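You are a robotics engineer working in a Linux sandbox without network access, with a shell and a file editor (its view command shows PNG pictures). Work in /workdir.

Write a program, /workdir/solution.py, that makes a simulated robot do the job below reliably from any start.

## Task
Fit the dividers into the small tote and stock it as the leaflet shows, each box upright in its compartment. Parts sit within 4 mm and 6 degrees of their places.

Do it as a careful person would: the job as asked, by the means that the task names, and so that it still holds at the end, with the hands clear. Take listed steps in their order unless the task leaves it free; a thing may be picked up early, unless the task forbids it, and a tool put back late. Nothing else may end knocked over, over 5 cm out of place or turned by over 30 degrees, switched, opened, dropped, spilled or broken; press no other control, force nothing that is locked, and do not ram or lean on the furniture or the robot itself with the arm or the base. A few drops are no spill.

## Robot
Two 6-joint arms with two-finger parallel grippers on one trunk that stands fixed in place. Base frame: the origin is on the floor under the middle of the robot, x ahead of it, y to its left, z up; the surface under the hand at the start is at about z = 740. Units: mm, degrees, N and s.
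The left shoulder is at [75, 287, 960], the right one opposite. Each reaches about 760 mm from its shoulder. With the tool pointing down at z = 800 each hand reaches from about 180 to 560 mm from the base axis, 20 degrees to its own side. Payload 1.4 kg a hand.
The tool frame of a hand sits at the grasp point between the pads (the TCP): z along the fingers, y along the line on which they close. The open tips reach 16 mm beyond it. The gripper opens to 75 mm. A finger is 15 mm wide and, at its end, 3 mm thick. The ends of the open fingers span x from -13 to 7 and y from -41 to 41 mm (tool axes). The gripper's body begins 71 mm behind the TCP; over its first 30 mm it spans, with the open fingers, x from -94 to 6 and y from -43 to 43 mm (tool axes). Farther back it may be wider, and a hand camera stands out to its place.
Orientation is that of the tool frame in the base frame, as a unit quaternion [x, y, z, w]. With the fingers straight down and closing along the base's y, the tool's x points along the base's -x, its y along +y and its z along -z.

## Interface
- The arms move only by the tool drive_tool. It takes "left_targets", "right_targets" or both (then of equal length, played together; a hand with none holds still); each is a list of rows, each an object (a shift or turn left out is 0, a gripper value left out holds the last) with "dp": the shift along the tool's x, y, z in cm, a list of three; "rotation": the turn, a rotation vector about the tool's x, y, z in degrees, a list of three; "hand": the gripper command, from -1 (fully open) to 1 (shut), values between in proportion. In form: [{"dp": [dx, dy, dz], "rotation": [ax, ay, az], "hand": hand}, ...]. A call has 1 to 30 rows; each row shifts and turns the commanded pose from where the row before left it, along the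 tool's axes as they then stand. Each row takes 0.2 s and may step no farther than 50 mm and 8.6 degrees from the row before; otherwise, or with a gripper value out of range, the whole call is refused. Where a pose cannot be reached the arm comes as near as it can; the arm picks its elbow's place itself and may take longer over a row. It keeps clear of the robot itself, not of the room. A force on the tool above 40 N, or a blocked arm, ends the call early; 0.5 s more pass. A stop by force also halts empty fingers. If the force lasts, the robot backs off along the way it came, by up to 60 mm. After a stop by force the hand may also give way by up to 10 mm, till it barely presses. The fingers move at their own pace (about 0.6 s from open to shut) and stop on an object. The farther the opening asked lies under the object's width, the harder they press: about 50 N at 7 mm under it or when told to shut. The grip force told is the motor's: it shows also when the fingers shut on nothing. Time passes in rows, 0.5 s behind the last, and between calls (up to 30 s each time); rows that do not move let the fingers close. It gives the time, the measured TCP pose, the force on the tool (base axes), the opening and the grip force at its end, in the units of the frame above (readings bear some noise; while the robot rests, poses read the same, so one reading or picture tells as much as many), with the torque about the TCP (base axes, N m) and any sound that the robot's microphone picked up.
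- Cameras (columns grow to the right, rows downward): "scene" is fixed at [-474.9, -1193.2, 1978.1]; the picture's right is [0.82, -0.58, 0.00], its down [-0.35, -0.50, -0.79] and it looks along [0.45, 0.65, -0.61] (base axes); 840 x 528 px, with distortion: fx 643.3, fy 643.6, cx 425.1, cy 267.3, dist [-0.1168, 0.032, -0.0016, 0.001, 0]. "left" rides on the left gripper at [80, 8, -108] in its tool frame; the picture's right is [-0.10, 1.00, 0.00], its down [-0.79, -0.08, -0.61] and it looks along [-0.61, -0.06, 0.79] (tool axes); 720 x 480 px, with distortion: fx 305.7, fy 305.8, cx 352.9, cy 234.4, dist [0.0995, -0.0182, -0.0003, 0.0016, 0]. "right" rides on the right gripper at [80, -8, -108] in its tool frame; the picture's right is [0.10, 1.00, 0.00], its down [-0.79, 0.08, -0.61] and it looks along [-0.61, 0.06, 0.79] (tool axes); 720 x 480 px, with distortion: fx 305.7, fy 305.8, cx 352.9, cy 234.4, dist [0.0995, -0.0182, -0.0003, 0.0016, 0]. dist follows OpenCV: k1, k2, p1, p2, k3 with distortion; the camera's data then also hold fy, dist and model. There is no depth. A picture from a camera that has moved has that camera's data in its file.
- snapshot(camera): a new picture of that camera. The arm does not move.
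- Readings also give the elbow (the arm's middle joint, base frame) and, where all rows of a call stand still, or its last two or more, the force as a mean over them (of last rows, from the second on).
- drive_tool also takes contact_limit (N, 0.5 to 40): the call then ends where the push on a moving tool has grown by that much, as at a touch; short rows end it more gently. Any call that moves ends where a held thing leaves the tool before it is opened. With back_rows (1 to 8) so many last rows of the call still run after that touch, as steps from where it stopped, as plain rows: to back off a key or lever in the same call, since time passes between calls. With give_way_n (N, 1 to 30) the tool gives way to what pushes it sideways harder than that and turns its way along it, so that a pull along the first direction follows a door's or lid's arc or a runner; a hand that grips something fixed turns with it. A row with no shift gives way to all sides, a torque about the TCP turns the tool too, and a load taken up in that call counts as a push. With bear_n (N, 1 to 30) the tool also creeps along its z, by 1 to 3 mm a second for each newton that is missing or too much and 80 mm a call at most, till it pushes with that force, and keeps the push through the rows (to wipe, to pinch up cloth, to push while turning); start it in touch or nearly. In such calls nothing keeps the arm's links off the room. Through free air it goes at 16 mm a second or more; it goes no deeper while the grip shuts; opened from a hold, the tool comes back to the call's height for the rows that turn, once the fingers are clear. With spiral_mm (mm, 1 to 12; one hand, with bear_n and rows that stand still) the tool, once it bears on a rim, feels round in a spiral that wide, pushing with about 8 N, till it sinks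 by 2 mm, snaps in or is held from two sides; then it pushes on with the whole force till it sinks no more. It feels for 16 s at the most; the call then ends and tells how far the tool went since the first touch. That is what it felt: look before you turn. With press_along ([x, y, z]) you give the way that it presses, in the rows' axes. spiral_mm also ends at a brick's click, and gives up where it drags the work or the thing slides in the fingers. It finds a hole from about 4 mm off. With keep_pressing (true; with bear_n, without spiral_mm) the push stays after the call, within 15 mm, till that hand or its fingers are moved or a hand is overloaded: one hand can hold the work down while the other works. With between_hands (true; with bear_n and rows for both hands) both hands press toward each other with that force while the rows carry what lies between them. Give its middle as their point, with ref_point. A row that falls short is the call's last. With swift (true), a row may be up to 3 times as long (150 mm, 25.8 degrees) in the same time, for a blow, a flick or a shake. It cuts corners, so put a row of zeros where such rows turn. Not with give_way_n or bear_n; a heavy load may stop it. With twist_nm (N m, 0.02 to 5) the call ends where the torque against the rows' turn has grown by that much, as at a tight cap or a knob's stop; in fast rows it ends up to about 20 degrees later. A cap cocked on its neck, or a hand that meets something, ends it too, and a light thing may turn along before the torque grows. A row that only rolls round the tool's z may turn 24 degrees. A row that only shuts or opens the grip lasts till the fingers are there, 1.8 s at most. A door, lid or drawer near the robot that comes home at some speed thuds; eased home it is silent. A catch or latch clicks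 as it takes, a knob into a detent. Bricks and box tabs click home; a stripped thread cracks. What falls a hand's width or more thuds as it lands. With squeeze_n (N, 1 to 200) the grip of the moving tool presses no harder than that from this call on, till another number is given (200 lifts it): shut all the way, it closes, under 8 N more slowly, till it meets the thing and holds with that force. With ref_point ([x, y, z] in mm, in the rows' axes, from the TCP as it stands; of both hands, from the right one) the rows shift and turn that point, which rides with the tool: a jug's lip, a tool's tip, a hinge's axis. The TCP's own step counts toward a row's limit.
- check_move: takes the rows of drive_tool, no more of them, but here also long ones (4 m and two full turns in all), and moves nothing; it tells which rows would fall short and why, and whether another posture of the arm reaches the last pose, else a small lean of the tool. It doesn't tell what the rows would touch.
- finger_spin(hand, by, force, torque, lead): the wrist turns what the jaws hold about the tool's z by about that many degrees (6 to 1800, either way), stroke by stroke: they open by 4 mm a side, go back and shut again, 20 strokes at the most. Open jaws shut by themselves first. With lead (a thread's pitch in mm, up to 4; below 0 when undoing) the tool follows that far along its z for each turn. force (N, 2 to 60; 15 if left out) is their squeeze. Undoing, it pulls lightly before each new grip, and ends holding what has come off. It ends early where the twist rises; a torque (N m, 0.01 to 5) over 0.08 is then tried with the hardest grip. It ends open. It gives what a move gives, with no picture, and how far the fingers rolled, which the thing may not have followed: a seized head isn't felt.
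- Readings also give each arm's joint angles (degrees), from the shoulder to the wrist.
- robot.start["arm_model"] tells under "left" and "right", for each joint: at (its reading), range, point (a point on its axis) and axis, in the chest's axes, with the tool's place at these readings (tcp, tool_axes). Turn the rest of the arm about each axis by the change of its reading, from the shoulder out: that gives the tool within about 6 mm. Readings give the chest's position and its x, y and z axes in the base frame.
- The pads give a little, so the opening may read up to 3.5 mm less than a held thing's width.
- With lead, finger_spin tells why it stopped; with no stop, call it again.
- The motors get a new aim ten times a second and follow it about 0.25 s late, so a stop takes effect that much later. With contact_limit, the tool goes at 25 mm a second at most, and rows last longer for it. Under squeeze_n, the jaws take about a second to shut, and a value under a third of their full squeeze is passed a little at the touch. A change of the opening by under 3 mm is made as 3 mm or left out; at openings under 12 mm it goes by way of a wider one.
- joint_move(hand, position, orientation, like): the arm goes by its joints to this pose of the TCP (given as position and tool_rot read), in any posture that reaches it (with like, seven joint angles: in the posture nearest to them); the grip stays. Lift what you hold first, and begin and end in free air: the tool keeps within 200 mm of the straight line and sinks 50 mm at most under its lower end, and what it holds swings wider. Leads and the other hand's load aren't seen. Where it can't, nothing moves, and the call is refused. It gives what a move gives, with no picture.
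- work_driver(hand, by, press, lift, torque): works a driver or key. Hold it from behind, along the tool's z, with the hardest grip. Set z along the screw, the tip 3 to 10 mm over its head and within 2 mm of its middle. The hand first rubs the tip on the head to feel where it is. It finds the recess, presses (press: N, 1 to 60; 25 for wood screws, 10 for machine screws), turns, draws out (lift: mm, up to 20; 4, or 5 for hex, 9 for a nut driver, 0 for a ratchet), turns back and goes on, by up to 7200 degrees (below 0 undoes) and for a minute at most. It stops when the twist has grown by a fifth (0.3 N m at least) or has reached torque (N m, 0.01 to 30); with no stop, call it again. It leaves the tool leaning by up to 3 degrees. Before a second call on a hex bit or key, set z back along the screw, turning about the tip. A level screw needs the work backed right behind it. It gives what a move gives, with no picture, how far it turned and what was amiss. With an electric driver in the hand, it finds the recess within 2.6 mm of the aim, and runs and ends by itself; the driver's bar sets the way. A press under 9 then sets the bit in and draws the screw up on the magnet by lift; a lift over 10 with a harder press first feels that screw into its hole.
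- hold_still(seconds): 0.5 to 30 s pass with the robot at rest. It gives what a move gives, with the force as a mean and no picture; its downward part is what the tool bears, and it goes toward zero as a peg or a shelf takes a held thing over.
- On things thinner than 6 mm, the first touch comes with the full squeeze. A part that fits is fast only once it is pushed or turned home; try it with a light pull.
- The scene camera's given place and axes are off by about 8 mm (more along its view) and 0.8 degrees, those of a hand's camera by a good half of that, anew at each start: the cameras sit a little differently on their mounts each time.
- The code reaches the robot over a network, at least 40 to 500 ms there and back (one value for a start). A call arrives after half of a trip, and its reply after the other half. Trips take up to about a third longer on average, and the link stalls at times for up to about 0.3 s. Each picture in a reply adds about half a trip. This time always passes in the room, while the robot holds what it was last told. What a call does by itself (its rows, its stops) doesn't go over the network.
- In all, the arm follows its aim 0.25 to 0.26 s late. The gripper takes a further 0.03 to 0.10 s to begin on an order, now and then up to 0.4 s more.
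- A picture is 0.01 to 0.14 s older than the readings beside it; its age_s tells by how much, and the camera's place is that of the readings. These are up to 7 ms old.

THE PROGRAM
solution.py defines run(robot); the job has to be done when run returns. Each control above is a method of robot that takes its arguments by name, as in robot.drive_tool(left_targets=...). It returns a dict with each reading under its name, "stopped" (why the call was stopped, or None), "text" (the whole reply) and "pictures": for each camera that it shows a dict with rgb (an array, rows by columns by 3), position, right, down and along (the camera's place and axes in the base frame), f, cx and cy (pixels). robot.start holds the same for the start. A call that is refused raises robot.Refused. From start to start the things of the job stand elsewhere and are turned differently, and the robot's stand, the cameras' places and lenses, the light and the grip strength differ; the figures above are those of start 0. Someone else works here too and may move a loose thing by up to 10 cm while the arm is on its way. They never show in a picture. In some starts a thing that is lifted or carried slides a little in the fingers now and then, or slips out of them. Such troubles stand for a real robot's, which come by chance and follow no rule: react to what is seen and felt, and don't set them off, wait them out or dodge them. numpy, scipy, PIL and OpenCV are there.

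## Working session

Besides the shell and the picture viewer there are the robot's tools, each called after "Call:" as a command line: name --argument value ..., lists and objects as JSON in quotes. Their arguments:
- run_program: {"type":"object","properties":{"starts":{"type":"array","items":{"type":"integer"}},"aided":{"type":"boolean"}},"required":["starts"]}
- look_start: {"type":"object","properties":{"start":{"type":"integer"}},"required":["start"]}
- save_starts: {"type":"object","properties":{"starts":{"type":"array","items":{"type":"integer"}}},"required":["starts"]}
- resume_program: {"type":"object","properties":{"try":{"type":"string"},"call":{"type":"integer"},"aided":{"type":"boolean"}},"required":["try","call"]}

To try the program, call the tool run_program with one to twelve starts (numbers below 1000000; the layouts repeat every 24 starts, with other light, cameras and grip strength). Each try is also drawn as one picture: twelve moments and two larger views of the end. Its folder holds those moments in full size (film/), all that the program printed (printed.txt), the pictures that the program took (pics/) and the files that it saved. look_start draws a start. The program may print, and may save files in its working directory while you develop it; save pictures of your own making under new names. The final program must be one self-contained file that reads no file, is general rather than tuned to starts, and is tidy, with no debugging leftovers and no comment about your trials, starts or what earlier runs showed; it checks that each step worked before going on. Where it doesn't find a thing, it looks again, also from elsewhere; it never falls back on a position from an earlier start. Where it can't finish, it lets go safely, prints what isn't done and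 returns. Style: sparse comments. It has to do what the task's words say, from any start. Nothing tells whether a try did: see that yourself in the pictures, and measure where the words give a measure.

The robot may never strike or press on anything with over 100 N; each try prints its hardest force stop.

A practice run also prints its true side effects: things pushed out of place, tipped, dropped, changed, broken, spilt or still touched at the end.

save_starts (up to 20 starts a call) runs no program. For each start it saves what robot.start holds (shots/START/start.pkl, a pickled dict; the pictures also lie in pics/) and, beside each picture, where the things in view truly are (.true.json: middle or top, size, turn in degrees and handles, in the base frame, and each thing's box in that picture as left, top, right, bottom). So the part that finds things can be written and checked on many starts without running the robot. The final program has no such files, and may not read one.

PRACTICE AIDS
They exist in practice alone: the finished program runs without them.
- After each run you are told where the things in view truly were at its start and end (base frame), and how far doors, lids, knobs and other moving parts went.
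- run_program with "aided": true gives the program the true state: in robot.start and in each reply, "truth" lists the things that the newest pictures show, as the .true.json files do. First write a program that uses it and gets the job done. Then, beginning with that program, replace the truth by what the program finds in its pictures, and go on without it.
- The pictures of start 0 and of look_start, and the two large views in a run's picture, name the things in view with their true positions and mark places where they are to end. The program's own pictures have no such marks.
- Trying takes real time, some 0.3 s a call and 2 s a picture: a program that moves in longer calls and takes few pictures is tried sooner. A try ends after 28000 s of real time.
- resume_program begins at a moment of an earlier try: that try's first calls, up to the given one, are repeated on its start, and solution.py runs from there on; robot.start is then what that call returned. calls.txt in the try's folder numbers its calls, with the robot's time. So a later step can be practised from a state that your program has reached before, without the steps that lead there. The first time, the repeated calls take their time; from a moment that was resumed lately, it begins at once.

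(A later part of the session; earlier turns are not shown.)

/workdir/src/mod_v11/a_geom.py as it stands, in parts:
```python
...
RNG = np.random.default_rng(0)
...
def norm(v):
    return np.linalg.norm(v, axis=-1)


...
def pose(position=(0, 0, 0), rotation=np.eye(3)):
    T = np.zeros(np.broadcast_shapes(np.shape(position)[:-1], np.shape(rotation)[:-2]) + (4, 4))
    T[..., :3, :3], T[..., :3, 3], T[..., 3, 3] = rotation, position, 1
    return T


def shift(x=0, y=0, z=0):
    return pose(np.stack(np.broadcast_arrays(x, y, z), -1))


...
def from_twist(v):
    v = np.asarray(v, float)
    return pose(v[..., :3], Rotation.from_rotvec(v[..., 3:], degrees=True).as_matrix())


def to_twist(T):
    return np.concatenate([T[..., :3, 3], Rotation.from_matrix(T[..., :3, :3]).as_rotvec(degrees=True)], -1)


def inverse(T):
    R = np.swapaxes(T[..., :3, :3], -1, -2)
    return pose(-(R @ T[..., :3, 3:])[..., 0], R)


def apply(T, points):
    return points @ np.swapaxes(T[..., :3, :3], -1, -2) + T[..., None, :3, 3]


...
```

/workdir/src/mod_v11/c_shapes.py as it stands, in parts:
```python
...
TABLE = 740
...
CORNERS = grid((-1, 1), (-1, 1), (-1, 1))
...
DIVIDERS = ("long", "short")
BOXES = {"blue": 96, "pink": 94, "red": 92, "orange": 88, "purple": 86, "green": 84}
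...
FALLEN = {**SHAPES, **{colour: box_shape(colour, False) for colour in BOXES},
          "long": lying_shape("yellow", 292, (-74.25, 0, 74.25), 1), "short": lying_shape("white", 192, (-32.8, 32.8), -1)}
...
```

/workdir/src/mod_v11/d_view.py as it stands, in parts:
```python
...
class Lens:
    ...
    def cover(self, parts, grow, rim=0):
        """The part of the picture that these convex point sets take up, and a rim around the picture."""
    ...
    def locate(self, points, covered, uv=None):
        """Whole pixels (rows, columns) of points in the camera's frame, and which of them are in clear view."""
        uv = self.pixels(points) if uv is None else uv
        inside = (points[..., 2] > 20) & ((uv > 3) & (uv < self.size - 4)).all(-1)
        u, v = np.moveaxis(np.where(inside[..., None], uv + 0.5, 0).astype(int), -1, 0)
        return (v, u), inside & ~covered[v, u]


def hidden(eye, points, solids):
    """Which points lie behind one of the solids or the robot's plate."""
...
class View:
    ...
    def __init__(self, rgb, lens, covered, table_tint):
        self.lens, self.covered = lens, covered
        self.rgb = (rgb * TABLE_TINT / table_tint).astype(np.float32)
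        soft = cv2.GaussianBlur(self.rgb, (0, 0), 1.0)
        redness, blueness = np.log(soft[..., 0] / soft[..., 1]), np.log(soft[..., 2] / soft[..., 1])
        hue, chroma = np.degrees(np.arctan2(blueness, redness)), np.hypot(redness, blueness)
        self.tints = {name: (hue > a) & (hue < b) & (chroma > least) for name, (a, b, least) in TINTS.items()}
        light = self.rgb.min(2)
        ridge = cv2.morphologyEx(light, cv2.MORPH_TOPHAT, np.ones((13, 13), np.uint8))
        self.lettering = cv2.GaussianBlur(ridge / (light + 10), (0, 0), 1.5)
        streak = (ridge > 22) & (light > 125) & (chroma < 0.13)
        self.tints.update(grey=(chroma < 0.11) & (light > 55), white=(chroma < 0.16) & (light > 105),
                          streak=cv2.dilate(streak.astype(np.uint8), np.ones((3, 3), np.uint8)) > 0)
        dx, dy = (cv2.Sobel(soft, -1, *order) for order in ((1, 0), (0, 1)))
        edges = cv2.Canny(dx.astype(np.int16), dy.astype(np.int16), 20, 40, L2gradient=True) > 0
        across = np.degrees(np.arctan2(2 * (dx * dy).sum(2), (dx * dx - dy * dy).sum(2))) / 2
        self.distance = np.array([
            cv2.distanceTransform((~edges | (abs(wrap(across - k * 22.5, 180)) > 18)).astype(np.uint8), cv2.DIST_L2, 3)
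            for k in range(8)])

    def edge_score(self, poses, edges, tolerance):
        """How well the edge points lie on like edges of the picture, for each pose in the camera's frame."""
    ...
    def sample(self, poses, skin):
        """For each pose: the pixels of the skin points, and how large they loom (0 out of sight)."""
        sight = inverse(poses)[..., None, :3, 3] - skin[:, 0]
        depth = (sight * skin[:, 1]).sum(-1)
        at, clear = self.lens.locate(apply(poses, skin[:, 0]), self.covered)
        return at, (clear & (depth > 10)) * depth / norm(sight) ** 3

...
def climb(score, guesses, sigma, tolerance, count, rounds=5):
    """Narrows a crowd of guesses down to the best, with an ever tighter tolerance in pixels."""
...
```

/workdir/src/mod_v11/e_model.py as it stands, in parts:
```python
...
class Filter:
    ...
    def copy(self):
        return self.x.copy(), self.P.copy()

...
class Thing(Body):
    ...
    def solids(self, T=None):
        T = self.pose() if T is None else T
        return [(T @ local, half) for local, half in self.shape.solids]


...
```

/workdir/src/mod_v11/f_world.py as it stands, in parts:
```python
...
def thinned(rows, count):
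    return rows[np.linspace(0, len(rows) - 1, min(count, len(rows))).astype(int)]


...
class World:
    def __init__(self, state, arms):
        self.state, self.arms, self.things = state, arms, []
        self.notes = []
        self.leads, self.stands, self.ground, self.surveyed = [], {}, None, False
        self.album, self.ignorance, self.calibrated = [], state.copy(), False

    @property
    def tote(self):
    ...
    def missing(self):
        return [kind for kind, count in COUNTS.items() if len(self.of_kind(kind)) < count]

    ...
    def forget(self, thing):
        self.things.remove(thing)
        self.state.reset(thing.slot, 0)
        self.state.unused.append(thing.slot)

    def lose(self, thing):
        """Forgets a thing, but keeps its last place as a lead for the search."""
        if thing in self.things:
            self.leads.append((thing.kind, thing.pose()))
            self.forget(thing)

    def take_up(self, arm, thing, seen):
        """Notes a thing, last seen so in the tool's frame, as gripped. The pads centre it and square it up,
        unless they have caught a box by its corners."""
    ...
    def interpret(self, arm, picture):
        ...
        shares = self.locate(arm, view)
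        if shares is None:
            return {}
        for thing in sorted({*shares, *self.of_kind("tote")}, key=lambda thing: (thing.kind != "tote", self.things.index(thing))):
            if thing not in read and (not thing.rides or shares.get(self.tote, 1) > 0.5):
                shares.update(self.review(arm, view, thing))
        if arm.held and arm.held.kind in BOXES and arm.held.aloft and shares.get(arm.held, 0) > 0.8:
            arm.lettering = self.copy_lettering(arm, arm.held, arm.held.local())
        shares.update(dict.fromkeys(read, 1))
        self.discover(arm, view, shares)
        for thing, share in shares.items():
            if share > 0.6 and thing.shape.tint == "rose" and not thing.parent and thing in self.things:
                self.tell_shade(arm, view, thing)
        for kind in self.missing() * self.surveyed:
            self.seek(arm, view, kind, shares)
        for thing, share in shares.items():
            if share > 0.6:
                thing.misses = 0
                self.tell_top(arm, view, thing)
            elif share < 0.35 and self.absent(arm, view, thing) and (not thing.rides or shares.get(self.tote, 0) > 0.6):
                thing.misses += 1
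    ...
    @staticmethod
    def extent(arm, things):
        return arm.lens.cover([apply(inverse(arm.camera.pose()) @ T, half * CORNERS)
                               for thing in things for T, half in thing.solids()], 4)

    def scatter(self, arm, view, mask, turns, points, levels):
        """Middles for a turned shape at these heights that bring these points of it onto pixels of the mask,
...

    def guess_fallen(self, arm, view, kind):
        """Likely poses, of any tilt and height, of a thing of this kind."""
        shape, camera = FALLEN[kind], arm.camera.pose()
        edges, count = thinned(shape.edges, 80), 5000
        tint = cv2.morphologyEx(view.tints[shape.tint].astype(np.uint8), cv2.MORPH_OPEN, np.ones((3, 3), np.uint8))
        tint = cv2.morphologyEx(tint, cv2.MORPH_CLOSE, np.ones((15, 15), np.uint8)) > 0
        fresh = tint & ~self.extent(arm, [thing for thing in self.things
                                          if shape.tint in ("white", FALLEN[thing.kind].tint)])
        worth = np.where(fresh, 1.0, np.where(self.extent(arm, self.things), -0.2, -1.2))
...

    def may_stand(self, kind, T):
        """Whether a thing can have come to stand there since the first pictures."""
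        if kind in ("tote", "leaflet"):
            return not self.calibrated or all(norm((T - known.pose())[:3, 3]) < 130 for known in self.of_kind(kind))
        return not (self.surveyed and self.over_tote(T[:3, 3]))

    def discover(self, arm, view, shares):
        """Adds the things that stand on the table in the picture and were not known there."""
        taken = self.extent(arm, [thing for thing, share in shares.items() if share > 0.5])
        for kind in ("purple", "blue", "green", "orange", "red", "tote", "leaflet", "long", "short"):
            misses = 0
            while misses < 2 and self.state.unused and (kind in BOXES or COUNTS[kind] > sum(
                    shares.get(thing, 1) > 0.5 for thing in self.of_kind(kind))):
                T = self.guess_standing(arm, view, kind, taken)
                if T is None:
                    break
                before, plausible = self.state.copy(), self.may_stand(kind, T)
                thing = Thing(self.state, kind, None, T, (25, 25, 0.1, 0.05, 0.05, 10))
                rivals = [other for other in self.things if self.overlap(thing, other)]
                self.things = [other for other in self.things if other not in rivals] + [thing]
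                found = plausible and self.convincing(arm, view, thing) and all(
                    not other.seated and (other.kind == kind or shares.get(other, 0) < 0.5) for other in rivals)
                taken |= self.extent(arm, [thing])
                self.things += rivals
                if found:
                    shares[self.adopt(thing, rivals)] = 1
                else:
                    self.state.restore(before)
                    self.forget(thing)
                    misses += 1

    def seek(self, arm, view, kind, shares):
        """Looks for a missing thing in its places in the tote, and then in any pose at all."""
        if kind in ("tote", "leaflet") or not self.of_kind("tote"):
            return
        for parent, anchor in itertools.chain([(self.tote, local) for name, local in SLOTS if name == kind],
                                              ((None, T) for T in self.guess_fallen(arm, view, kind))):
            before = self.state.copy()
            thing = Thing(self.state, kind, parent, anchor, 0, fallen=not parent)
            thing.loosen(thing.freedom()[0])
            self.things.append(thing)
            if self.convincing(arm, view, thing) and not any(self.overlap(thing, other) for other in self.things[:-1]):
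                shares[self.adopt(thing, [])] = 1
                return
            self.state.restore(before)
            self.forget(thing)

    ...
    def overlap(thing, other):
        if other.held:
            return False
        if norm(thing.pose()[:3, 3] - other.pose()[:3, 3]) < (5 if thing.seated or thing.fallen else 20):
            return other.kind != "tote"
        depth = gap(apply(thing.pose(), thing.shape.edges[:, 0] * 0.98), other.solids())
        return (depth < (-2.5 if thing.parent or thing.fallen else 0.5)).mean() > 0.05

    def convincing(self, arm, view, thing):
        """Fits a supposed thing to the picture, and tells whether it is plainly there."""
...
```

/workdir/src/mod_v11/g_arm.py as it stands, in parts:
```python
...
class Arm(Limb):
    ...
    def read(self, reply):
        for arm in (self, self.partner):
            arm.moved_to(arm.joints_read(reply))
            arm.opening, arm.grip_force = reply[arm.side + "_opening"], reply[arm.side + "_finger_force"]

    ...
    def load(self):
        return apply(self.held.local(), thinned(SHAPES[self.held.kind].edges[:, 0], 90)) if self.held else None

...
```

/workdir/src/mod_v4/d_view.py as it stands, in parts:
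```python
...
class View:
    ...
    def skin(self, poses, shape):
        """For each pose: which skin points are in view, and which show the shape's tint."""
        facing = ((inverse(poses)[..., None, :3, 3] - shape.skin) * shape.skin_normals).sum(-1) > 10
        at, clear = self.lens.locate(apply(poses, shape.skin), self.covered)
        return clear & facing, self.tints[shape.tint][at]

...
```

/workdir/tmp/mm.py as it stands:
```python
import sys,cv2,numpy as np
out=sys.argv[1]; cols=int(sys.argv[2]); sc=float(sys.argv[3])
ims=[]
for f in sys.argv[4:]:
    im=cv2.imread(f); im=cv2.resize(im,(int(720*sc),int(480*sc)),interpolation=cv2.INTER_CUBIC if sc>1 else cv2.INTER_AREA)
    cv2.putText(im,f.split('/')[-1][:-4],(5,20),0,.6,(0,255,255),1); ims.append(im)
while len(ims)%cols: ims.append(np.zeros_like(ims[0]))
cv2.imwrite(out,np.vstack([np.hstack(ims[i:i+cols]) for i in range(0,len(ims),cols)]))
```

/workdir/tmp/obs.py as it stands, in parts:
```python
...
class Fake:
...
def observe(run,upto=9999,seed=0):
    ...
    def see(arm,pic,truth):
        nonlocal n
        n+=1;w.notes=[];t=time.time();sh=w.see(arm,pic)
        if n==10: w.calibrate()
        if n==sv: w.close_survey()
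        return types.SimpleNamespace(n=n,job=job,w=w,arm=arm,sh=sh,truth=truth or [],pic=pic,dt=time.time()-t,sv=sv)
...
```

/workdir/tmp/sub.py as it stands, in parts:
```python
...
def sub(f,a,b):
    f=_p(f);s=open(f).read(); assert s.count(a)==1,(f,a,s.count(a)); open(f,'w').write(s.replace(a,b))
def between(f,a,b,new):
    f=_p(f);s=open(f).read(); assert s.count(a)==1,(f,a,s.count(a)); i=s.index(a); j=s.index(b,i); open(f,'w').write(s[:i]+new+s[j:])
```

View /workdir/tmp/m.png

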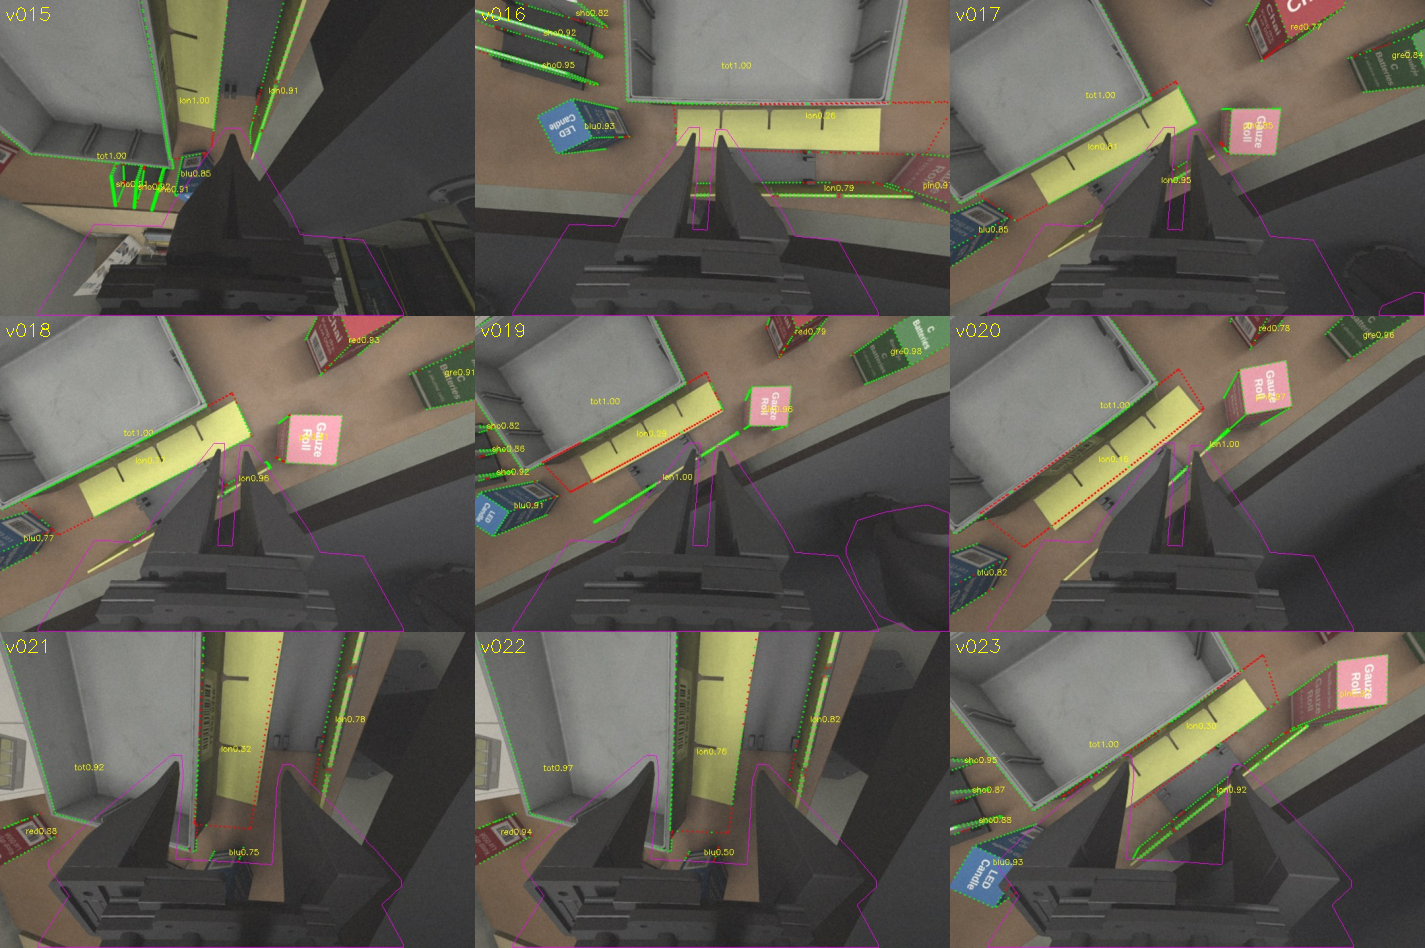

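```bash
cd /workdir && for s in 0 3 4; do echo "=== $s"; n=$(grep -n "TESTDROP" runs/026_start$s/log.txt | cut -d: -f1); tail -n +$n runs/026_start$s/log.txt | grep -v "  see\|review\| top \|locate" | cut -c1-170 | awk '/ new /{c++; if(c%3) next} {print}' | head -48; done
```

```text
=== 0
[ 20] TESTDROP long over [484.55 -41.24 870.06]
[ 20] RETRY test drop
[ 20] MISHAP test drop
[ 36]         forget long [498. -48. 785.] 0.1
[ 66] MISHAP not found: long
[ 92] MOVE long right 26.7 [-45.    -0.   -22.1   77.49   0.   162.47] [497.76 -52.34 773.95  96.26 105.2   34.35] [485.   -37.61 773.93] True
[ 95] MISHAP the long divider is not where it was
[ 96] MOVE long right 26.14 [-52.    -0.   -22.1   77.49   0.   162.47] [500.13 -53.33 760.57  90.81  97.89  25.92] [484.92 -37.58 773.93] True
[100]         forget blue [624. 246. 788.] 0.22
[100] steer 1.08 [-3.23  1.48  2.03 -0.39  0.07 -0.08]
[101] steer 1.44 [-1.17  2.6   0.71 -0.34 -0.35 -0.39]
[102] steer 0.6 [ 1.79  0.78 -0.13 -0.07  0.16 -0.03]
[102] grip 0.0
[102] MISHAP the long divider is not in the grip
[104]         new blue [624. 247. 788.] 0.91 0.84 97.0 True
[104] MOVE long right 27.06 [-67.     0.   -24.15   0.    20.    -0.  ] [497.34 -54.78 761.46  92.85  99.21  22.26] [485.05 -37.44 773.92] True
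[108] steer 3.3 [ 2.18  5.94 -1.55 -1.06  0.27 -0.17]
[109] steer 3.11 [ 1.62  5.6  -1.14 -0.86  0.21  0.  ]
[110] steer 3.14 [ 1.17  5.65 -1.22 -1.08  0.25  0.06]
[110] MISHAP the fingers do not get round the long divider
[111] MOVE long right 27.79 [-94.    -0.   -23.99  46.59   0.   173.87] [494.05 -55.76 758.38  96.51  98.51  21.87] [487.23 -36.55 773.92] True
[114] MISHAP the long divider is not seen at its place
[145] MISHAP not found: long
[172] MOVE long right 2.32 [   3.     -0.     23.99 -173.87    0.     46.59] [499.68 -42.24 820.7   22.21 -40.38 -74.2 ] [484.79 -36.19 773.92] False
[175] MISHAP the long divider is not where it was
[175] FINAL tote [452.84 -37.68 774.97   0.04   0.08   1.05]
[175] MEMORY 312 cpu 605
=== 3
[ 65] TESTDROP short over [ 488.5  -109.87  876.63]
[ 65] RETRY test drop
[ 65] MISHAP test drop
[ 75] MOVE short right 34.47 [  68.    -13.15    0.     20.53 -116.4  -116.4 ] [ 416.05 -129.45  830.52  -79.06   63.04  -57.14] [ 491.45 -114.46  773.98] True
[ 77] MISHAP the short divider is not where it was
[ 78] MOVE short right 34.47 [  68.    -13.15    0.     20.53 -116.4  -116.4 ] [ 424.74 -107.52  820.53  -76.11   60.51  -59.01] [ 491.42 -114.56  773.98] True
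[ 82] steer 0.39 [-1.17  0.16 -0.23  0.11 -0.03 -0.06]
[ 82] grip 0.0
[ 82] MISHAP the short divider is not in the grip
[ 83] MOVE short right 36.38 [ 58.   -12.35  -0.   -85.99 -31.3   31.3 ] [ 421.71 -106.55  817.63  -78.14   62.52  -57.55] [ 491.45 -114.59  773.96] True
[ 85]         forget short [ 422. -107.  818.] 0.12
[ 86] MISHAP the short divider is not where it was
[ 91] MOVE short left 6.68 [  58.     -0.     23.99 -173.87    0.     46.59] [ 500.97  -66.26  810.29   -8.71  -92.28 -128.98] [474.73 -42.12 774.01] False
[ 94] MISHAP the short divider is not where it was
[ 95] MOVE short right 9.13 [  58.     -0.     22.96 -166.89    0.     67.43] [ 510.24  -77.04  833.77  -11.01 -106.13 -115.01] [ 491.39 -114.48  773.93] False
[ 98] MISHAP the short divider is not seen at its place
[100]         new short [483. -21. 772.] 0.8 0.76 98.0 True
[103] MOVE short right 38.49 [ 72.    12.35   0.    85.99 -31.3  -31.3 ] [486.67 -16.53 765.97  72.73 -58.8  -57.99] [ 491.34 -114.62  773.92] True
[106] MISHAP the short divider is not seen at its place
[124] MOVE short left 35.5 [ 72.   -12.35  -0.   -85.99 -31.3   31.3 ] [ 423.94 -109.81  824.07  -57.02  -74.4    80.37] [ 490.57 -115.38  773.89] True
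[127] MISHAP the short divider is not where it was
[127] FINAL long [ 33.33   0.65  -1.25   0.15  -0.1  -89.99]
[127] FINAL long [-32.34  -0.08  -1.16   0.03   0.01 -90.01]
[127] FINAL tote [473.88 -43.02 774.96   0.05   0.09  12.97]
[127] MEMORY 317 cpu 366
=== 4
[ 79] TESTDROP short hoist [421.93 369.07 879.9 ]
[ 79] SOUND ['heard: thud']
[ 79] RETRY test drop
[ 79] MISHAP test drop
[ 81]         forget short [422. 370. 776.] 0.22
[ 85] MOVE short left 8.52 [ -2.     0.    23.81   0.   170.     0.  ] [400.99 380.54 784.23 -45.62 -25.35  54.85] [456.35 120.61 773.95] False
[ 89] steer 4.75 [-3.92 -8.54 -0.09  1.38 -0.42  0.27]
[ 90] steer 4.94 [-3.8  -8.9  -0.27  1.61 -0.2   0.37]
[ 91] steer 4.6 [-3.38 -8.27 -0.01  1.4  -0.8   1.07]
[ 91] MISHAP the fingers do not get round the short divider
[ 92] MOVE short left 12.89 [ 54.     0.    24.15   0.   160.     0.  ] [401.63 381.52 786.32 -44.25 -26.1   55.58] [457.55 113.49 773.96] False
[ 93]         forget short [402. 383. 776.] 0.24
[ 94] MISHAP the short divider is not where it was
[100]         new short [394. 392. 776.] 0.98 1.0 81.0 True
[100] MOVE short left 12.19 [  5.     0.    23.99   0.   150.     0.  ] [415.08 377.37 781.12 -44.65 -25.08  54.72] [470.58  40.51 774.  ] False
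[103] MISHAP the short divider is not seen at its place
[107] MOVE short right 38.41 [-68.   -13.15  -0.   -89.    15.69 -15.69] [408.86 -31.09 823.42 -72.57 -86.01  69.77] [468.66  46.7  774.  ] True
[108] MISHAP the short divider is not where it was
[109] MOVE short right 41.95 [-68.   -13.15  -0.   -89.    15.69 -15.69] [408.74 -17.95 815.75 -67.04 -80.71  73.62] [468.72  46.32 774.  ] True
[113] steer 0.42 [-0.15 -0.47  0.96  0.51 -0.36 -0.14]
[113] grip 8.0
[113] MISHAP the short divider is not in the grip
[114] MOVE short right 35.5 [-72.   -12.35   0.    37.89 104.09 104.09] [411.47 -16.84 814.99 -64.25 -77.56  75.66] [481.12  49.13 773.99] True
[117] MISHAP the short divider is not where it was
[118] MOVE short right 45.02 [-72.   -12.35   0.    37.89 104.09 104.09] [432.37 -22.3  811.04 -60.8  -81.26  79.34] [482.24  51.45 773.98] True
[121] steer 1.46 [-2.6  -1.   -3.66  0.25 -0.64 -0.31]
[122] steer 1.55 [-2.22 -0.96 -3.89  0.67 -0.68 -0.18]
[123] steer 1.37 [-2.31 -0.97 -3.42  0.26 -0.24 -0.19]
[123] grip 0.0
[123] MISHAP the short divider is not in the grip
[123] FINAL long [-32.9   -0.6   -0.51  -0.     0.   -89.96]
[123] FINAL long [ 32.99  -0.52  -1.     0.1   -0.13 -89.94]
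[123] FINAL tote [484.85  49.17 774.98  -0.03   0.04  14.49]
[123] MEMORY 323 cpu 336
```

```bash
cd /workdir && python tmp/mm.py tmp/m.png 3 0.66 runs/026_start0/v0{21,22,36}.jpg runs/026_start3/v0{66,67,75}.jpg runs/026_start4/v{082,085,107}.jpg
```

```text
(no output)
```

View /workdir/tmp/m.png

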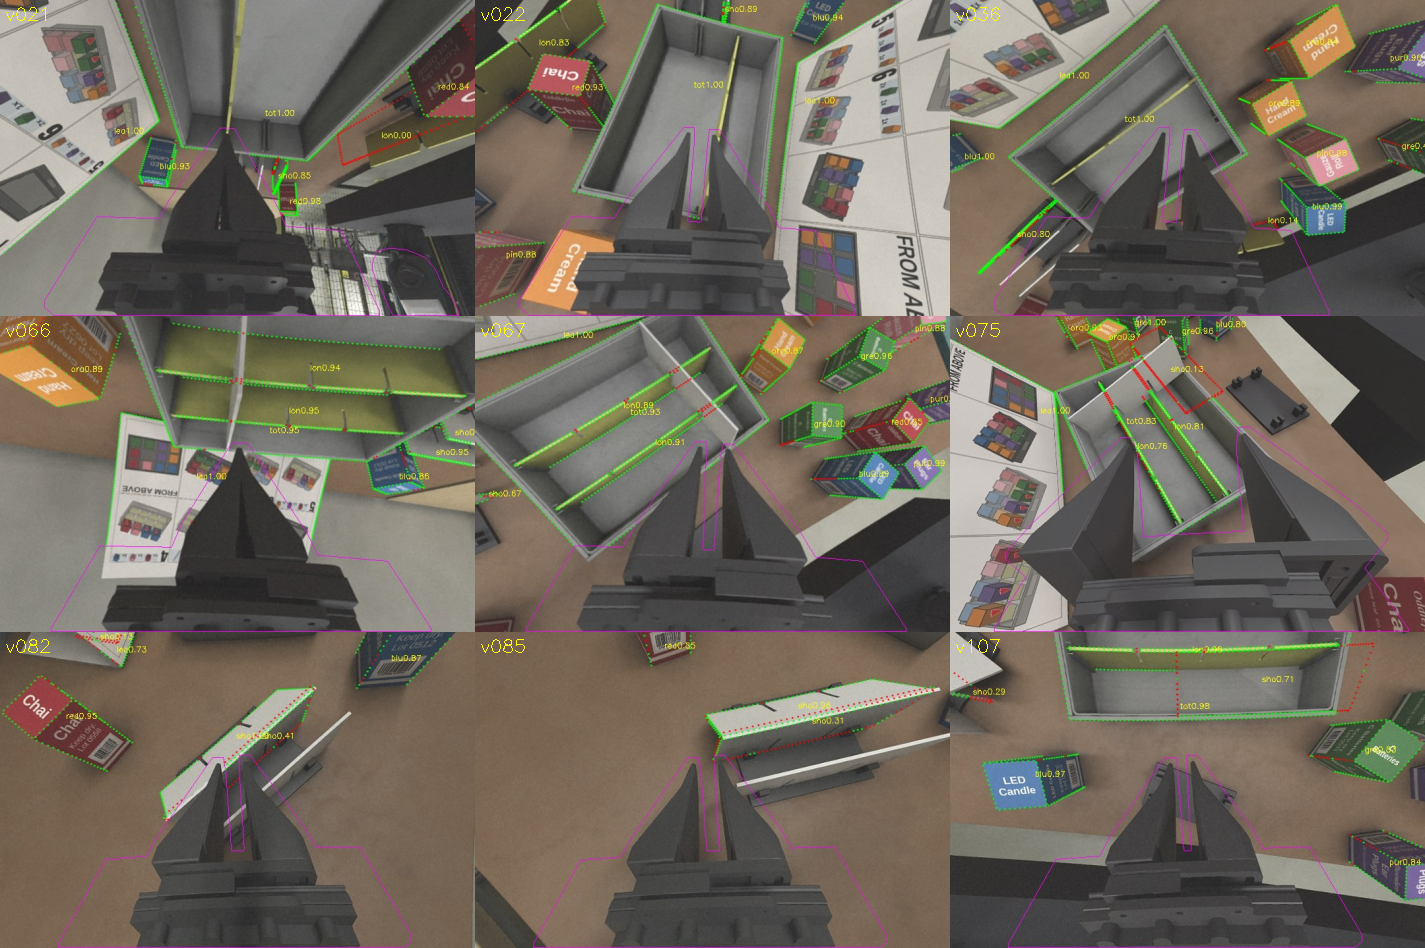

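```bash
cd /workdir && cat tmp/obs.py tmp/o1.py tmp/sub.py tmp/q.py; ls runs/026_start0 | grep -v "^v" ; grep -l "SOUND" runs/02[0-5]*/log.txt | head -30
```

```text
"""Passive observer: feeds a recorded run to the present perception code."""
import sys,os,pickle,re,time,types,glob,warnings
os.environ['OMP_NUM_THREADS']='1';os.environ['OPENBLAS_NUM_THREADS']='1'
warnings.simplefilter('ignore')
exec(''.join(open(f).read() for f in sorted(glob.glob(os.environ.get('MOD','/workdir/mod')+'/[a-y]_*.py'))))
exec(open('/workdir/tmp/lib.py').read().split('\n',2)[2])
cv2.setNumThreads(1)
def note(*a): pass
class Fake:
    def __init__(s,start): s.start=start
def observe(run,upto=9999,seed=0):
    global RNG
    RNG=np.random.default_rng(seed)
    d=pickle.load(open(f'/workdir/runs/{run}/log.pkl','rb'));log=open(f'/workdir/runs/{run}/log.txt').read()
    m=re.search(r'\[ *(\d+)\] (MOVE|DRAG)',log);sv=int(m[1]) if m else 9999
    job=Job(Fake(d['start']));w=job.world;A={a.side:a for a in job.arms};n=0
    def see(arm,pic,truth):
        nonlocal n
        n+=1;w.notes=[];t=time.time();sh=w.see(arm,pic)
        if n==10: w.calibrate()
        if n==sv: w.close_survey()
        return types.SimpleNamespace(n=n,job=job,w=w,arm=arm,sh=sh,truth=truth or [],pic=pic,dt=time.time()-t,sv=sv)
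    for a in job.arms: yield see(a,d['start']['pictures'][a.side],d['start'].get('truth'))
    for name,k,r in d['calls']:
        if n>=upto: return
        if name=='snapshot': yield see(A[k['camera']],r['pictures'][k['camera']],r.get('truth'));continue
        if 'left_joint angles' not in r: continue
        arm=A[k.get('hand') or ('left' if 'left_targets' in k else 'right')];rows=k.get(arm.side+'_targets',[{}]);hand=rows[0].get('hand')
        T0,q0=arm.pose(),arm.q
        if hand is not None and hand<0.99 and arm.held:
            t=arm.held;T=t.pose()
            if t.kind in BOXES and T[2,2]>.9: T=shift(*T[:2,3],TABLE+t.shape.half[2]+4*w.over_tote(T[:3,3]).item())@turn(Z,heading(T))
            elif not w.over_tote(T[:3,3]): T=shift(*T[:2,3],776)@turn(Z,heading(T))
            if job.grips(arm,t): w.set_free(arm,T)
            else: w.lose(t);arm.held=None
        arm.read(r)
        if hand is not None and hand>=0.99 and w.things:
            t=min([t for t in w.things if t.kind not in('tote','leaflet')],key=lambda t:gap(T0[:3,3],t.solids()))
            if gap(T0[:3,3],t.solids())<12 and job.grips(arm,t): w.take_up(arm,t,inverse(T0)@t.pose())
        elif arm.held:
            t=arm.held
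            if not job.grips(arm,t): w.lose(t);arm.held=None
            elif abs(arm.q-q0).max()>9: t.loosen(t.leeway(1.5,1.5,.15))
            elif abs(arm.q-q0).max()>.9:
                t.loosen(t.leeway(.4,.4,.1))
                if t.kind in DIVIDERS and w.of_kind('tote'): w.tote.loosen((.7,.7,0,0,0,.3))
def errors(o):
    """position errors of the things that the picture confirms, relative to the truth"""
    out={}
    for t,s in o.sh.items():
        c=[u for u in o.truth if NAMES.get(u['name'])==t.kind]
        if c: 
            u=min(c,key=lambda u:norm(t.pose()[:3,3]-u['centre']));out[t]=t.pose()[:3,3]-u['centre']
    return out
exec(open('/workdir/tmp/obs.py').read())
import resource
run,a,b=sys.argv[1],int(sys.argv[2]),int(sys.argv[3])
for o in observe(run,b):
    rev=[k for k in o.w.notes if k[0]=='review' and k[-1] and k[1] in BOXES or k[0] in('locate','forget')]
    if o.n>=a or o.n>20 and rev: print(o.n,o.arm.side[0],' '.join(f'{k.kind[:3]}{v:.2f}' for k,v in o.sh.items()) if o.n>=a else '',*rev,flush=True)
print(resource.getrusage(0).ru_maxrss//1024)
def _p(f): return f if '/' in f else '/workdir/mod/'+f+('' if f.endswith('.py') else '.py')
def sub(f,a,b):
    f=_p(f);s=open(f).read(); assert s.count(a)==1,(f,a,s.count(a)); open(f,'w').write(s.replace(a,b))
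def between(f,a,b,new):
    f=_p(f);s=open(f).read(); assert s.count(a)==1,(f,a,s.count(a)); i=s.index(a); j=s.index(b,i); open(f,'w').write(s[:i]+new+s[j:])
import pickle,sys
run,name,a,b=sys.argv[1],sys.argv[2],int(sys.argv[3]),int(sys.argv[4])
d=pickle.load(open(f'/workdir/runs/{run}/log.pkl','rb'))
n=2;last=None
for nm,k,r in d['calls']:
    n+=nm=='snapshot'
    if a<=n<=b and nm=='snapshot':
        s=[([round(x) for x in t['centre']],round(t['yaw']),t.get('tilt')) for t in r.get('truth',[]) if name in t['name']]
        if s!=last: print(n,s)
        last=s
calls.txt
film
film.png
log.pkl
log.txt
pics
printed.txt
solution.py
```

```bash
cd /workdir && cat > tmp/a.py <<'E'
import pickle,sys
for run,a,b,name in (('026_start0',20,24,'long'),('026_start3',65,68,'short'),('026_start4',79,86,'short'),('026_start15',14,17,'long')):
    d=pickle.load(open(f'/workdir/runs/{run}/log.pkl','rb'));n=2
    for nm,k,r in d['calls']:
        n+=nm=='snapshot'
        if n==b and nm=='snapshot':
            for t in r['truth']:
                if name in t['name']: print(run,{k:v for k,v in t.items() if k not in('box','handles','boxes')})
E
python tmp/a.py; for f in runs/02[0-5]*/log.txt; do n=$(grep -c " top " $f); [ $n -gt 0 ] && echo $f $n $(grep -m1 "has slipped\|leaves\|left the" $f | cut -c1-100); done; du -sh runs; df -h /workdir | tail -1
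```

```text
026_start0 {'name': 'long divider', 'centre': [200.0, -21.0, 776.0], 'size': [292.0, 3.0, 60.0], 'yaw': -106.0, 'tilt': 4, 'foot_top_z': [746.0, 806.0]}
026_start0 {'name': 'long divider', 'centre': [487.0, -45.0, 807.0], 'size': [292.0, 3.0, 60.0], 'yaw': -90.0, 'tilt': 13, 'foot_top_z': [744.0, 870.0]}
026_start3 {'name': 'short divider', 'centre': [481.0, -123.0, 815.0], 'size': [192.0, 3.0, 60.0], 'yaw': -167.0, 'tilt': 15, 'foot_top_z': [760.0, 869.0]}
026_start3 {'name': 'short divider', 'centre': [454.0, 252.0, 776.0], 'size': [192.0, 3.0, 60.0], 'yaw': -89.0, 'tilt': 0, 'foot_top_z': [746.0, 806.0]}
026_start3 {'name': 'short divider', 'centre': [498.0, 253.0, 776.0], 'size': [192.0, 3.0, 60.0], 'yaw': -89.0, 'tilt': 0, 'foot_top_z': [746.0, 806.0]}
026_start4 {'name': 'short divider', 'centre': [364.0, 394.0, 776.0], 'size': [192.0, 3.0, 60.0], 'yaw': -122.0, 'tilt': 0, 'foot_top_z': [746.0, 806.0]}
026_start4 {'name': 'short divider', 'centre': [407.0, 382.0, 776.0], 'size': [192.0, 3.0, 60.0], 'yaw': -122.0, 'tilt': 4, 'foot_top_z': [746.0, 806.0]}
026_start4 {'name': 'short divider', 'centre': [426.0, 368.0, 781.0], 'size': [192.0, 3.0, 60.0], 'yaw': -122.0, 'tilt': 50, 'foot_top_z': [760.0, 801.0]}
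026_start15 {'name': 'long divider', 'centre': [219.0, -61.0, 776.0], 'size': [292.0, 3.0, 60.0], 'yaw': -85.0, 'tilt': 0, 'foot_top_z': [746.0, 806.0]}
026_start15 {'name': 'long divider', 'centre': [306.0, -56.0, 745.0], 'size': [292.0, 3.0, 60.0], 'yaw': -89.0, 'tilt': 97, 'foot_top_z': [740.0, 750.0]}
runs/021_start133/log.txt 40 [330] STOPPED stopped in row 8 (right hand): the held thing left the tool; the commanded pose is now
runs/021_start134/log.txt 9 [145] STOPPED stopped in row 7 (right hand): the held thing left the tool; the commanded pose is now
runs/022_start149/log.txt 66
runs/022_start153/log.txt 47
runs/022_start155/log.txt 61
runs/023_start144/log.txt 15
runs/023_start148/log.txt 46 [248] STOPPED stopped in row 8 (right hand): the held thing left the tool; the commanded pose is now
runs/023_start149/log.txt 4
runs/023_start169/log.txt 84 [158] STOPPED stopped in row 6 (right hand): the held thing left the tool; the commanded pose is now
runs/024_start176/log.txt 68
runs/024_start179/log.txt 71 [196] STOPPED stopped in row 7 (right hand): the held thing left the tool; the commanded pose is now
runs/024_start180/log.txt 28 [224] STOPPED stopped in row 6 (right hand): the held thing left the tool; the commanded pose is now
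runs/025_start171/log.txt 95 [209] STOPPED stopped in row 8 (right hand): the held thing left the tool; the commanded pose is now
runs/025_start174/log.txt 15
runs/025_start178/log.txt 68
24G	runs
/dev/vda        252G   26G   56G  32% /
```

```bash
cd /workdir && cat > tmp/e.py <<'E'
exec(open('tmp/sub.py').read())
sub('f_world','''        self.album, self.ignorance, self.calibrated = [], state.copy(), False
''','''        self.album, self.ignorance, self.calibrated = [], state.copy(), False
        self.recent = []  # views from different places since something was last lost
''')
sub('f_world','''            self.leads.append((thing.kind, thing.pose()))
            self.forget(thing)

    def take_up''','''            self.leads.append((thing.kind, thing.pose()))
            self.forget(thing)
            self.recent = []

    def take_up''')
sub('f_world','''        shares.update(dict.fromkeys(read, 1))
        self.discover(arm, view, shares)
''','''        shares.update(dict.fromkeys(read, 1))
        view.camera = arm.camera.pose()
        self.recent = [view, *(old for old in self.recent[:2] if norm((old.camera - view.camera)[:3, 3]) > 50)]
        self.discover(arm, view, shares)
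''')
sub('f_world','''    def extent(arm, things):
        return arm.lens.cover([apply(inverse(arm.camera.pose()) @ T, half * CORNERS)
                               for thing in things for T, half in thing.solids()], 4)
''','''    def extent(view, things):
        return view.lens.cover([apply(inverse(view.camera) @ T, half * CORNERS)
                                for thing in things for T, half in thing.solids()], 4)
''')
sub('f_world','''taken = self.extent(arm, [thing for''','''taken = self.extent(view, [thing for''')
sub('f_world','''taken |= self.extent(arm, [thing])''','''taken |= self.extent(view, [thing])''')
between('f_world','    def guess_fallen(','    def may_stand(','''    def promise(self, view, tint):
        """How much each pixel speaks for an unknown thing of this tint."""
        tinted = cv2.morphologyEx(view.tints[tint].astype(np.uint8), cv2.MORPH_OPEN, np.ones((3, 3), np.uint8))
        tinted = cv2.morphologyEx(tinted, cv2.MORPH_CLOSE, np.ones((15, 15), np.uint8)) > 0
        alike = self.extent(view, [thing for thing in self.things if tint in ("white", FALLEN[thing.kind].tint)])
        if tint == "white":
            tote = apply(inverse(view.camera) @ self.tote.pose(), self.tote.shape.half * CORNERS)
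            tinted &= ~view.lens.cover([tote], 0) | alike
            alike |= view.lens.cover([tote], 0)
        return np.where(tinted & ~alike, 1.0, np.where(alike | self.extent(view, self.things), -0.2, -1.2))

    def guess_fallen(self, arm, view, kind):
        """Likely poses, of any tilt and height, of a thing of this kind; earlier views add their support."""
        shape, count = FALLEN[kind], 5000
        edges, area = thinned(shape.edges, 80), 8 * (shape.half.prod() / shape.half).sum() / len(shape.skin)
        promises = {shot: self.promise(shot, shape.tint) for shot in self.recent}
        flat = RNG.random((count, 1)) < 0.4
        turns = np.column_stack([RNG.uniform(-180, 180, count), [0, 90] + RNG.normal(0, 25, (count, 2)) * ~flat])
        turns = pose(rotation=Rotation.from_euler("ZYX", turns, degrees=True).as_matrix())
        levels = TABLE + abs(turns[:, 2, :3]) @ shape.half + RNG.uniform(0, 90, count) * RNG.integers(2, size=count)
        middles, near = self.scatter(arm, view, promises[view] > 0, turns, shape.skin[:, 0], levels)
        crowds = [pose(middles[near]) @ turns[near]] * 3 if near.any() else []
        for last in [T for name, T in self.leads if name == kind in DIVIDERS][:1]:
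            tumbles = RNG.normal(size=(count, 6)) * (15, 15, 0, 20, 15, 8) * RNG.uniform(0.3, 2, (count, 1))
            crowds += [shift(z=RNG.uniform(TABLE, TABLE + 100, count) - last[2, 3]) @ last @ from_twist(tumbles)] * 2

        def poses(v):
            """Each guess is the direction and the depth of the middle, and the rotation, as the camera sees them."""
            return view.camera @ from_twist(np.concatenate([v[..., :2] * v[..., 2:3], v[..., 2:]], -1))

        def support(shot, T, tolerance):
            seen = inverse(shot.camera) @ T
            at, loom = shot.sample(seen, shape.skin)
            weight = area * np.median(seen[:, 2, 3]) ** 2 / 250
            return shot.edge_score(seen, edges, tolerance) + weight * (loom * promises[shot][at]).sum(-1)

        def score(v, tolerance):
            T = poses(v)
            lowest = T[:, 2, 3] - abs(T[:, 2, :3]) @ shape.half - TABLE
            return (support(view, T, tolerance) - abs(lowest - np.clip(lowest, 0, 100))
                    + sum(np.maximum(support(shot, T, tolerance), 0) for shot in self.recent[1:]))

        for crowd in crowds:
            crowd = to_twist(inverse(view.camera) @ RNG.permutation(crowd)[:count // 2])
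            crowd = crowd[crowd[:, 2] > 60]
            crowd[:, :2] /= crowd[:, 2:3]
            if len(crowd) > 20:
                yield poses(climb(score, crowd, np.array([0.02, 0.02, 14, 9, 9, 9]), 20, 800, 9))

    def seen_before(self, thing):
        """Whether the edges of a thing also show in a recent view from elsewhere."""
        edges = thing.shape.edges
        for view in self.recent[1:]:
            seen, points = inverse(view.camera) @ thing.pose(), apply(thing.pose(), edges[:, 0])
            clear = view.lens.locate(apply(seen, edges[:, 0]), view.covered)[1]
            clear &= ~hidden(view.camera[:3, 3], points, self.solids())
            self.notes.append(("before", clear.sum(), view.edge_score(seen[None], edges[clear], 4)[0] / max(clear.sum(), 1)))
            if view.edge_score(seen[None], edges[clear], 4)[0] > 0.2 * max(clear.sum(), 50):
                return True
        return False

''')
sub('f_world','''            if self.convincing(arm, view, thing) and not any(self.overlap(thing, other) for other in self.things[:-1]):
''','''            if (self.convincing(arm, view, thing) and (parent or kind in BOXES or self.seen_before(thing))
                    and not any(self.overlap(thing, other) for other in self.things[:-1])):
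''')
sub('d_view','self.lens, self.covered = lens, covered','self.lens, self.covered, self.camera = lens, covered, None')
E
python tmp/e.py
cat > tmp/o2.py <<'E'
exec(open('/workdir/tmp/obs.py').read())
np.set_printoptions(precision=2,suppress=True,linewidth=200)
run,a,b=sys.argv[1],int(sys.argv[2]),int(sys.argv[3]);kind=sys.argv[4]
for o in observe(run,b,int(os.environ.get('SEED',0))):
    if o.n>=a:
        f=[(t.pose()[:3,3].round(),round(o.sh.get(t,-1),2)) for t in o.w.things if t.fallen]
        print(o.n,o.arm.side[0],round(o.dt,1),o.w.missing(),f)
        if os.environ.get('V'):
            for k in o.w.notes:
                if k[0] in('before','forget') or k[0]=='new' and k[1]==kind: print('      ',*k)
E
(V=1 python tmp/o2.py 026_start0 21 30 long > tmp/o_a.txt 2>&1 &  V=1 python tmp/o2.py 026_start15 15 26 long > tmp/o_b.txt 2>&1; wait); cat tmp/o_a.txt tmp/o_b.txt | cut -c1-150
```

```text
Still running in the background as job /tmp/bash_jobs.1000/cf55470c8e00 (pid 11889).
```

```bash
cd /workdir && cat tmp/o_a.txt tmp/o_b.txt | cut -c1-150; top -bn1 | head -12
```

```text
15 r 1.5 [] []
       new long [ 270. -129.  776.] 0.7 0.68 80.0 False
       new long [ 278. -132.  776.] 0.08 0.04 82.0 False
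16 r 1.6 [] []
17 r 0.6 [] []
18 r 0.6 [] []
19 r 0.7 [] []
20 r 0.6 [] []
21 r 0.4 [] []
22 r 0.4 [] []
23 r 0.9 [] []
24 l 1.5 [] []
25 l 1.5 [] []
26 l 1.5 [] []
top - 10:56:53 up 11:29,  0 users,  load average: 1.00, 1.10, 1.85
Tasks: 83 total, 2 running, 81 sleep, 0 d-sleep, 0 stopped, 0 zombie
%Cpu(s): 50.0 us,  2.5 sy,  0.0 ni, 47.5 id,  0.0 wa,  0.0 hi,  0.0 si,  0.0 st 
MiB Mem :   3984.7 total,   2971.9 free,    775.9 used,    515.5 buff/cache     
MiB Swap:      0.0 total,      0.0 free,      0.0 used.   3208.8 avail Mem 

  PID USER      PR  NI    VIRT    RES    SHR S  %CPU  %MEM     TIME+ COMMAND
11895 agent     20   0  735608 436092  50752 R  98.9  10.7   9:35.33 python3.13
  440 root      20   0   23360  16036   4884 S   4.9   0.4   3:59.41 python3.13
    1 root      10 -10   67692  15300   9900 S   0.0   0.4   3:17.60 process_a+
    2 root      20   0       0      0      0 S   0.0   0.0   0:00.01 kthreadd
    3 root      20   0       0      0      0 S   0.0   0.0   0:00.00 pool_work+
```

```bash
cd /workdir && ps aux | grep o2.py | head; kill -ABRT 11895; sleep 2; cat tmp/o_a.txt | tail; sed -i 's/            if job.grips(arm,t): w.set_free(arm,T)/            if job.grips(arm,t) and hand!=0.3: w.set_free(arm,T)/' tmp/obs.py; sed -i '1a import faulthandler; faulthandler.dump_traceback_later(150,exit=True)' tmp/o2.py; (V=1 python -u tmp/o2.py 026_start0 19 30 long > tmp/o_a.txt 2>&1 &  V=1 python -u tmp/o2.py 026_start15 15 26 long > tmp/o_b.txt 2>&1; wait); cat tmp/o_a.txt tmp/o_b.txt | cut -c1-150
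```

```text
agent    11933  0.0  0.0   4320  2632 ?        S    10:57   0:00 grep o2.py
Timeout (0:02:30)!
Thread 0x00007f7a12d4a780 (most recent call first):
  File "<string>", line 392 in __init__
  File "__init__", line ??? in __init__
  <invalid frame>
Timeout (0:02:30)!
Thread 0x00007f3f1f558780 (most recent call first):
  File "<string>", line 333 in pixels
  File "<string>", line 405 in edge_score
  File "<string>", line 1130 in score
  File "<string>", line 442 in climb
  File "<string>", line 1134 in guess_standing
  File "<string>", line 1211 in discover
  File "<string>", line 837 in interpret
  File "<string>", line 862 in leaf_through
  File "<string>", line 881 in calibrate
  File "<string>", line 20 in see
  File "<string>", line 26 in observe
  File "/workdir/tmp/o2.py", line 5 in <module>
```

```bash
cd /workdir && mkdir -p tmp/cache && cat > tmp/e.py <<'E'
exec(open('tmp/sub.py').read())
sub('tmp/obs.py',"def observe(run,upto=9999,seed=0):","def observe(run,upto=9999,seed=0,keep=0):")
sub('tmp/obs.py',"""    for a in job.arms: yield see(a,d['start']['pictures'][a.side],d['start'].get('truth'))
    for name,k,r in d['calls']:
        if n>=upto: return
""","""    cf=f'/workdir/tmp/cache/{run}_{keep}.pkl';i0=0
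    if keep and os.path.exists(cf):
        job,i0=pickle.load(open(cf,'rb'));w=job.world;A={a.side:a for a in job.arms};n=keep
    else:
        for a in job.arms: yield see(a,d['start']['pictures'][a.side],d['start'].get('truth'))
    for i,(name,k,r) in enumerate(d['calls']):
        if i<i0: continue
        if keep and n==keep and not os.path.exists(cf): pickle.dump((job,i),open(cf,'wb'))
        if n>=upto: return
""")
sub('tmp/o2.py',"int(os.environ.get('SEED',0))):","int(os.environ.get('SEED',0)),a-1):")
sub('tmp/o2.py',"later(150","later(1500")
E
python tmp/e.py; (V=1 python -u tmp/o2.py 026_start0 21 28 long > tmp/o_a.txt 2>&1 &  V=1 python -u tmp/o2.py 026_start15 15 22 long > tmp/o_b.txt 2>&1; wait); cat tmp/o_a.txt tmp/o_b.txt | cut -c1-150
```

```text
Still running in the background as job /tmp/bash_jobs.1000/104bc67adce7 (pid 11963).
```

```bash
cd /workdir && cat tmp/o_a.txt tmp/o_b.txt | cut -c1-150; ls -la tmp/cache; top -bn1 | head -10
```

```text
15 r 2.2 ['long'] []
       new long [ 270. -118.  776.] 0.62 0.47 84.0 False
       new long [ 279. -131.  776.] 0.04 0.0 85.0 False
       new long [463. -25. 774.] 0.21 0.21 98.0 False
       new long [398. -25. 774.] 0.06 0.06 125.0 False
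       new long [297.  -8. 801.] 0.8 0.67 109.0 False
       new long [300.  10. 794.] 0.47 0.18 101.0 False
       new long [296. -62. 802.] 0.9 0.55 118.0 False
       new long [296. -83. 815.] 0.88 0.36 113.0 False
       new long [296. -19. 816.] 0.77 0.6 126.0 False
16 r 2.2 [] [(array([297., -66., 746.]), 1)]
       new long [463. -25. 774.] 0.02 0.02 56.0 False
       new long [397. -25. 774.] 0.05 0.04 174.0 False
       new long [297. -63. 747.] 0.92 0.7 100.0 False
       new long [297. -63. 747.] 0.92 0.7 100.0 True
       before 100 0.48913925170898437
       new long [297. -69. 786.] 0.45 0.0 109.0 False
       new long [297. -66. 746.] 0.99 1.0 102.0 False
       new long [297. -66. 746.] 0.99 1.0 102.0 True
       before 98 0.49174923799475845
17 r 0.5 [] [(array([297., -66., 746.]), np.float64(1.0))]
18 r 0.5 [] [(array([297., -66., 746.]), np.float64(1.0))]
19 r 0.6 [] [(array([297., -66., 746.]), np.float64(0.99))]
20 r 0.5 [] [(array([297., -66., 746.]), np.float64(0.99))]
21 r 0.4 [] [(array([297., -66., 746.]), np.float64(0.99))]
22 r 0.4 [] [(array([297., -65., 745.]), np.float64(1.0))]
total 84524
drwxr-xr-x 2 agent agent     4096 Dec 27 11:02 .
drwxr-xr-x 5 agent agent    12288 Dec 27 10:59 ..
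-rw-r--r-- 1 agent agent 86535770 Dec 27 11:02 026_start15_14.pkl
top - 11:09:36 up 11:41,  0 users,  load average: 1.15, 1.19, 1.54
Tasks: 84 total, 2 running, 82 sleep, 0 d-sleep, 0 stopped, 0 zombie
%Cpu(s): 50.0 us,  2.5 sy,  0.0 ni, 47.5 id,  0.0 wa,  0.0 hi,  0.0 si,  0.0 st 
MiB Mem :   3984.7 total,   3067.1 free,    759.3 used,    435.1 buff/cache     
MiB Swap:      0.0 total,      0.0 free,      0.0 used.   3225.4 avail Mem 

  PID USER      PR  NI    VIRT    RES    SHR S  %CPU  %MEM     TIME+ COMMAND
11969 agent     20   0  743512 435908  50788 R  99.2  10.7   9:40.55 python3.13
 8823 root      20   0       0      0      0 I   5.0   0.0   1:24.16 kdamond.0
    1 root      10 -10   67696  15308   9900 S   0.0   0.4   3:20.06 process_a+
```

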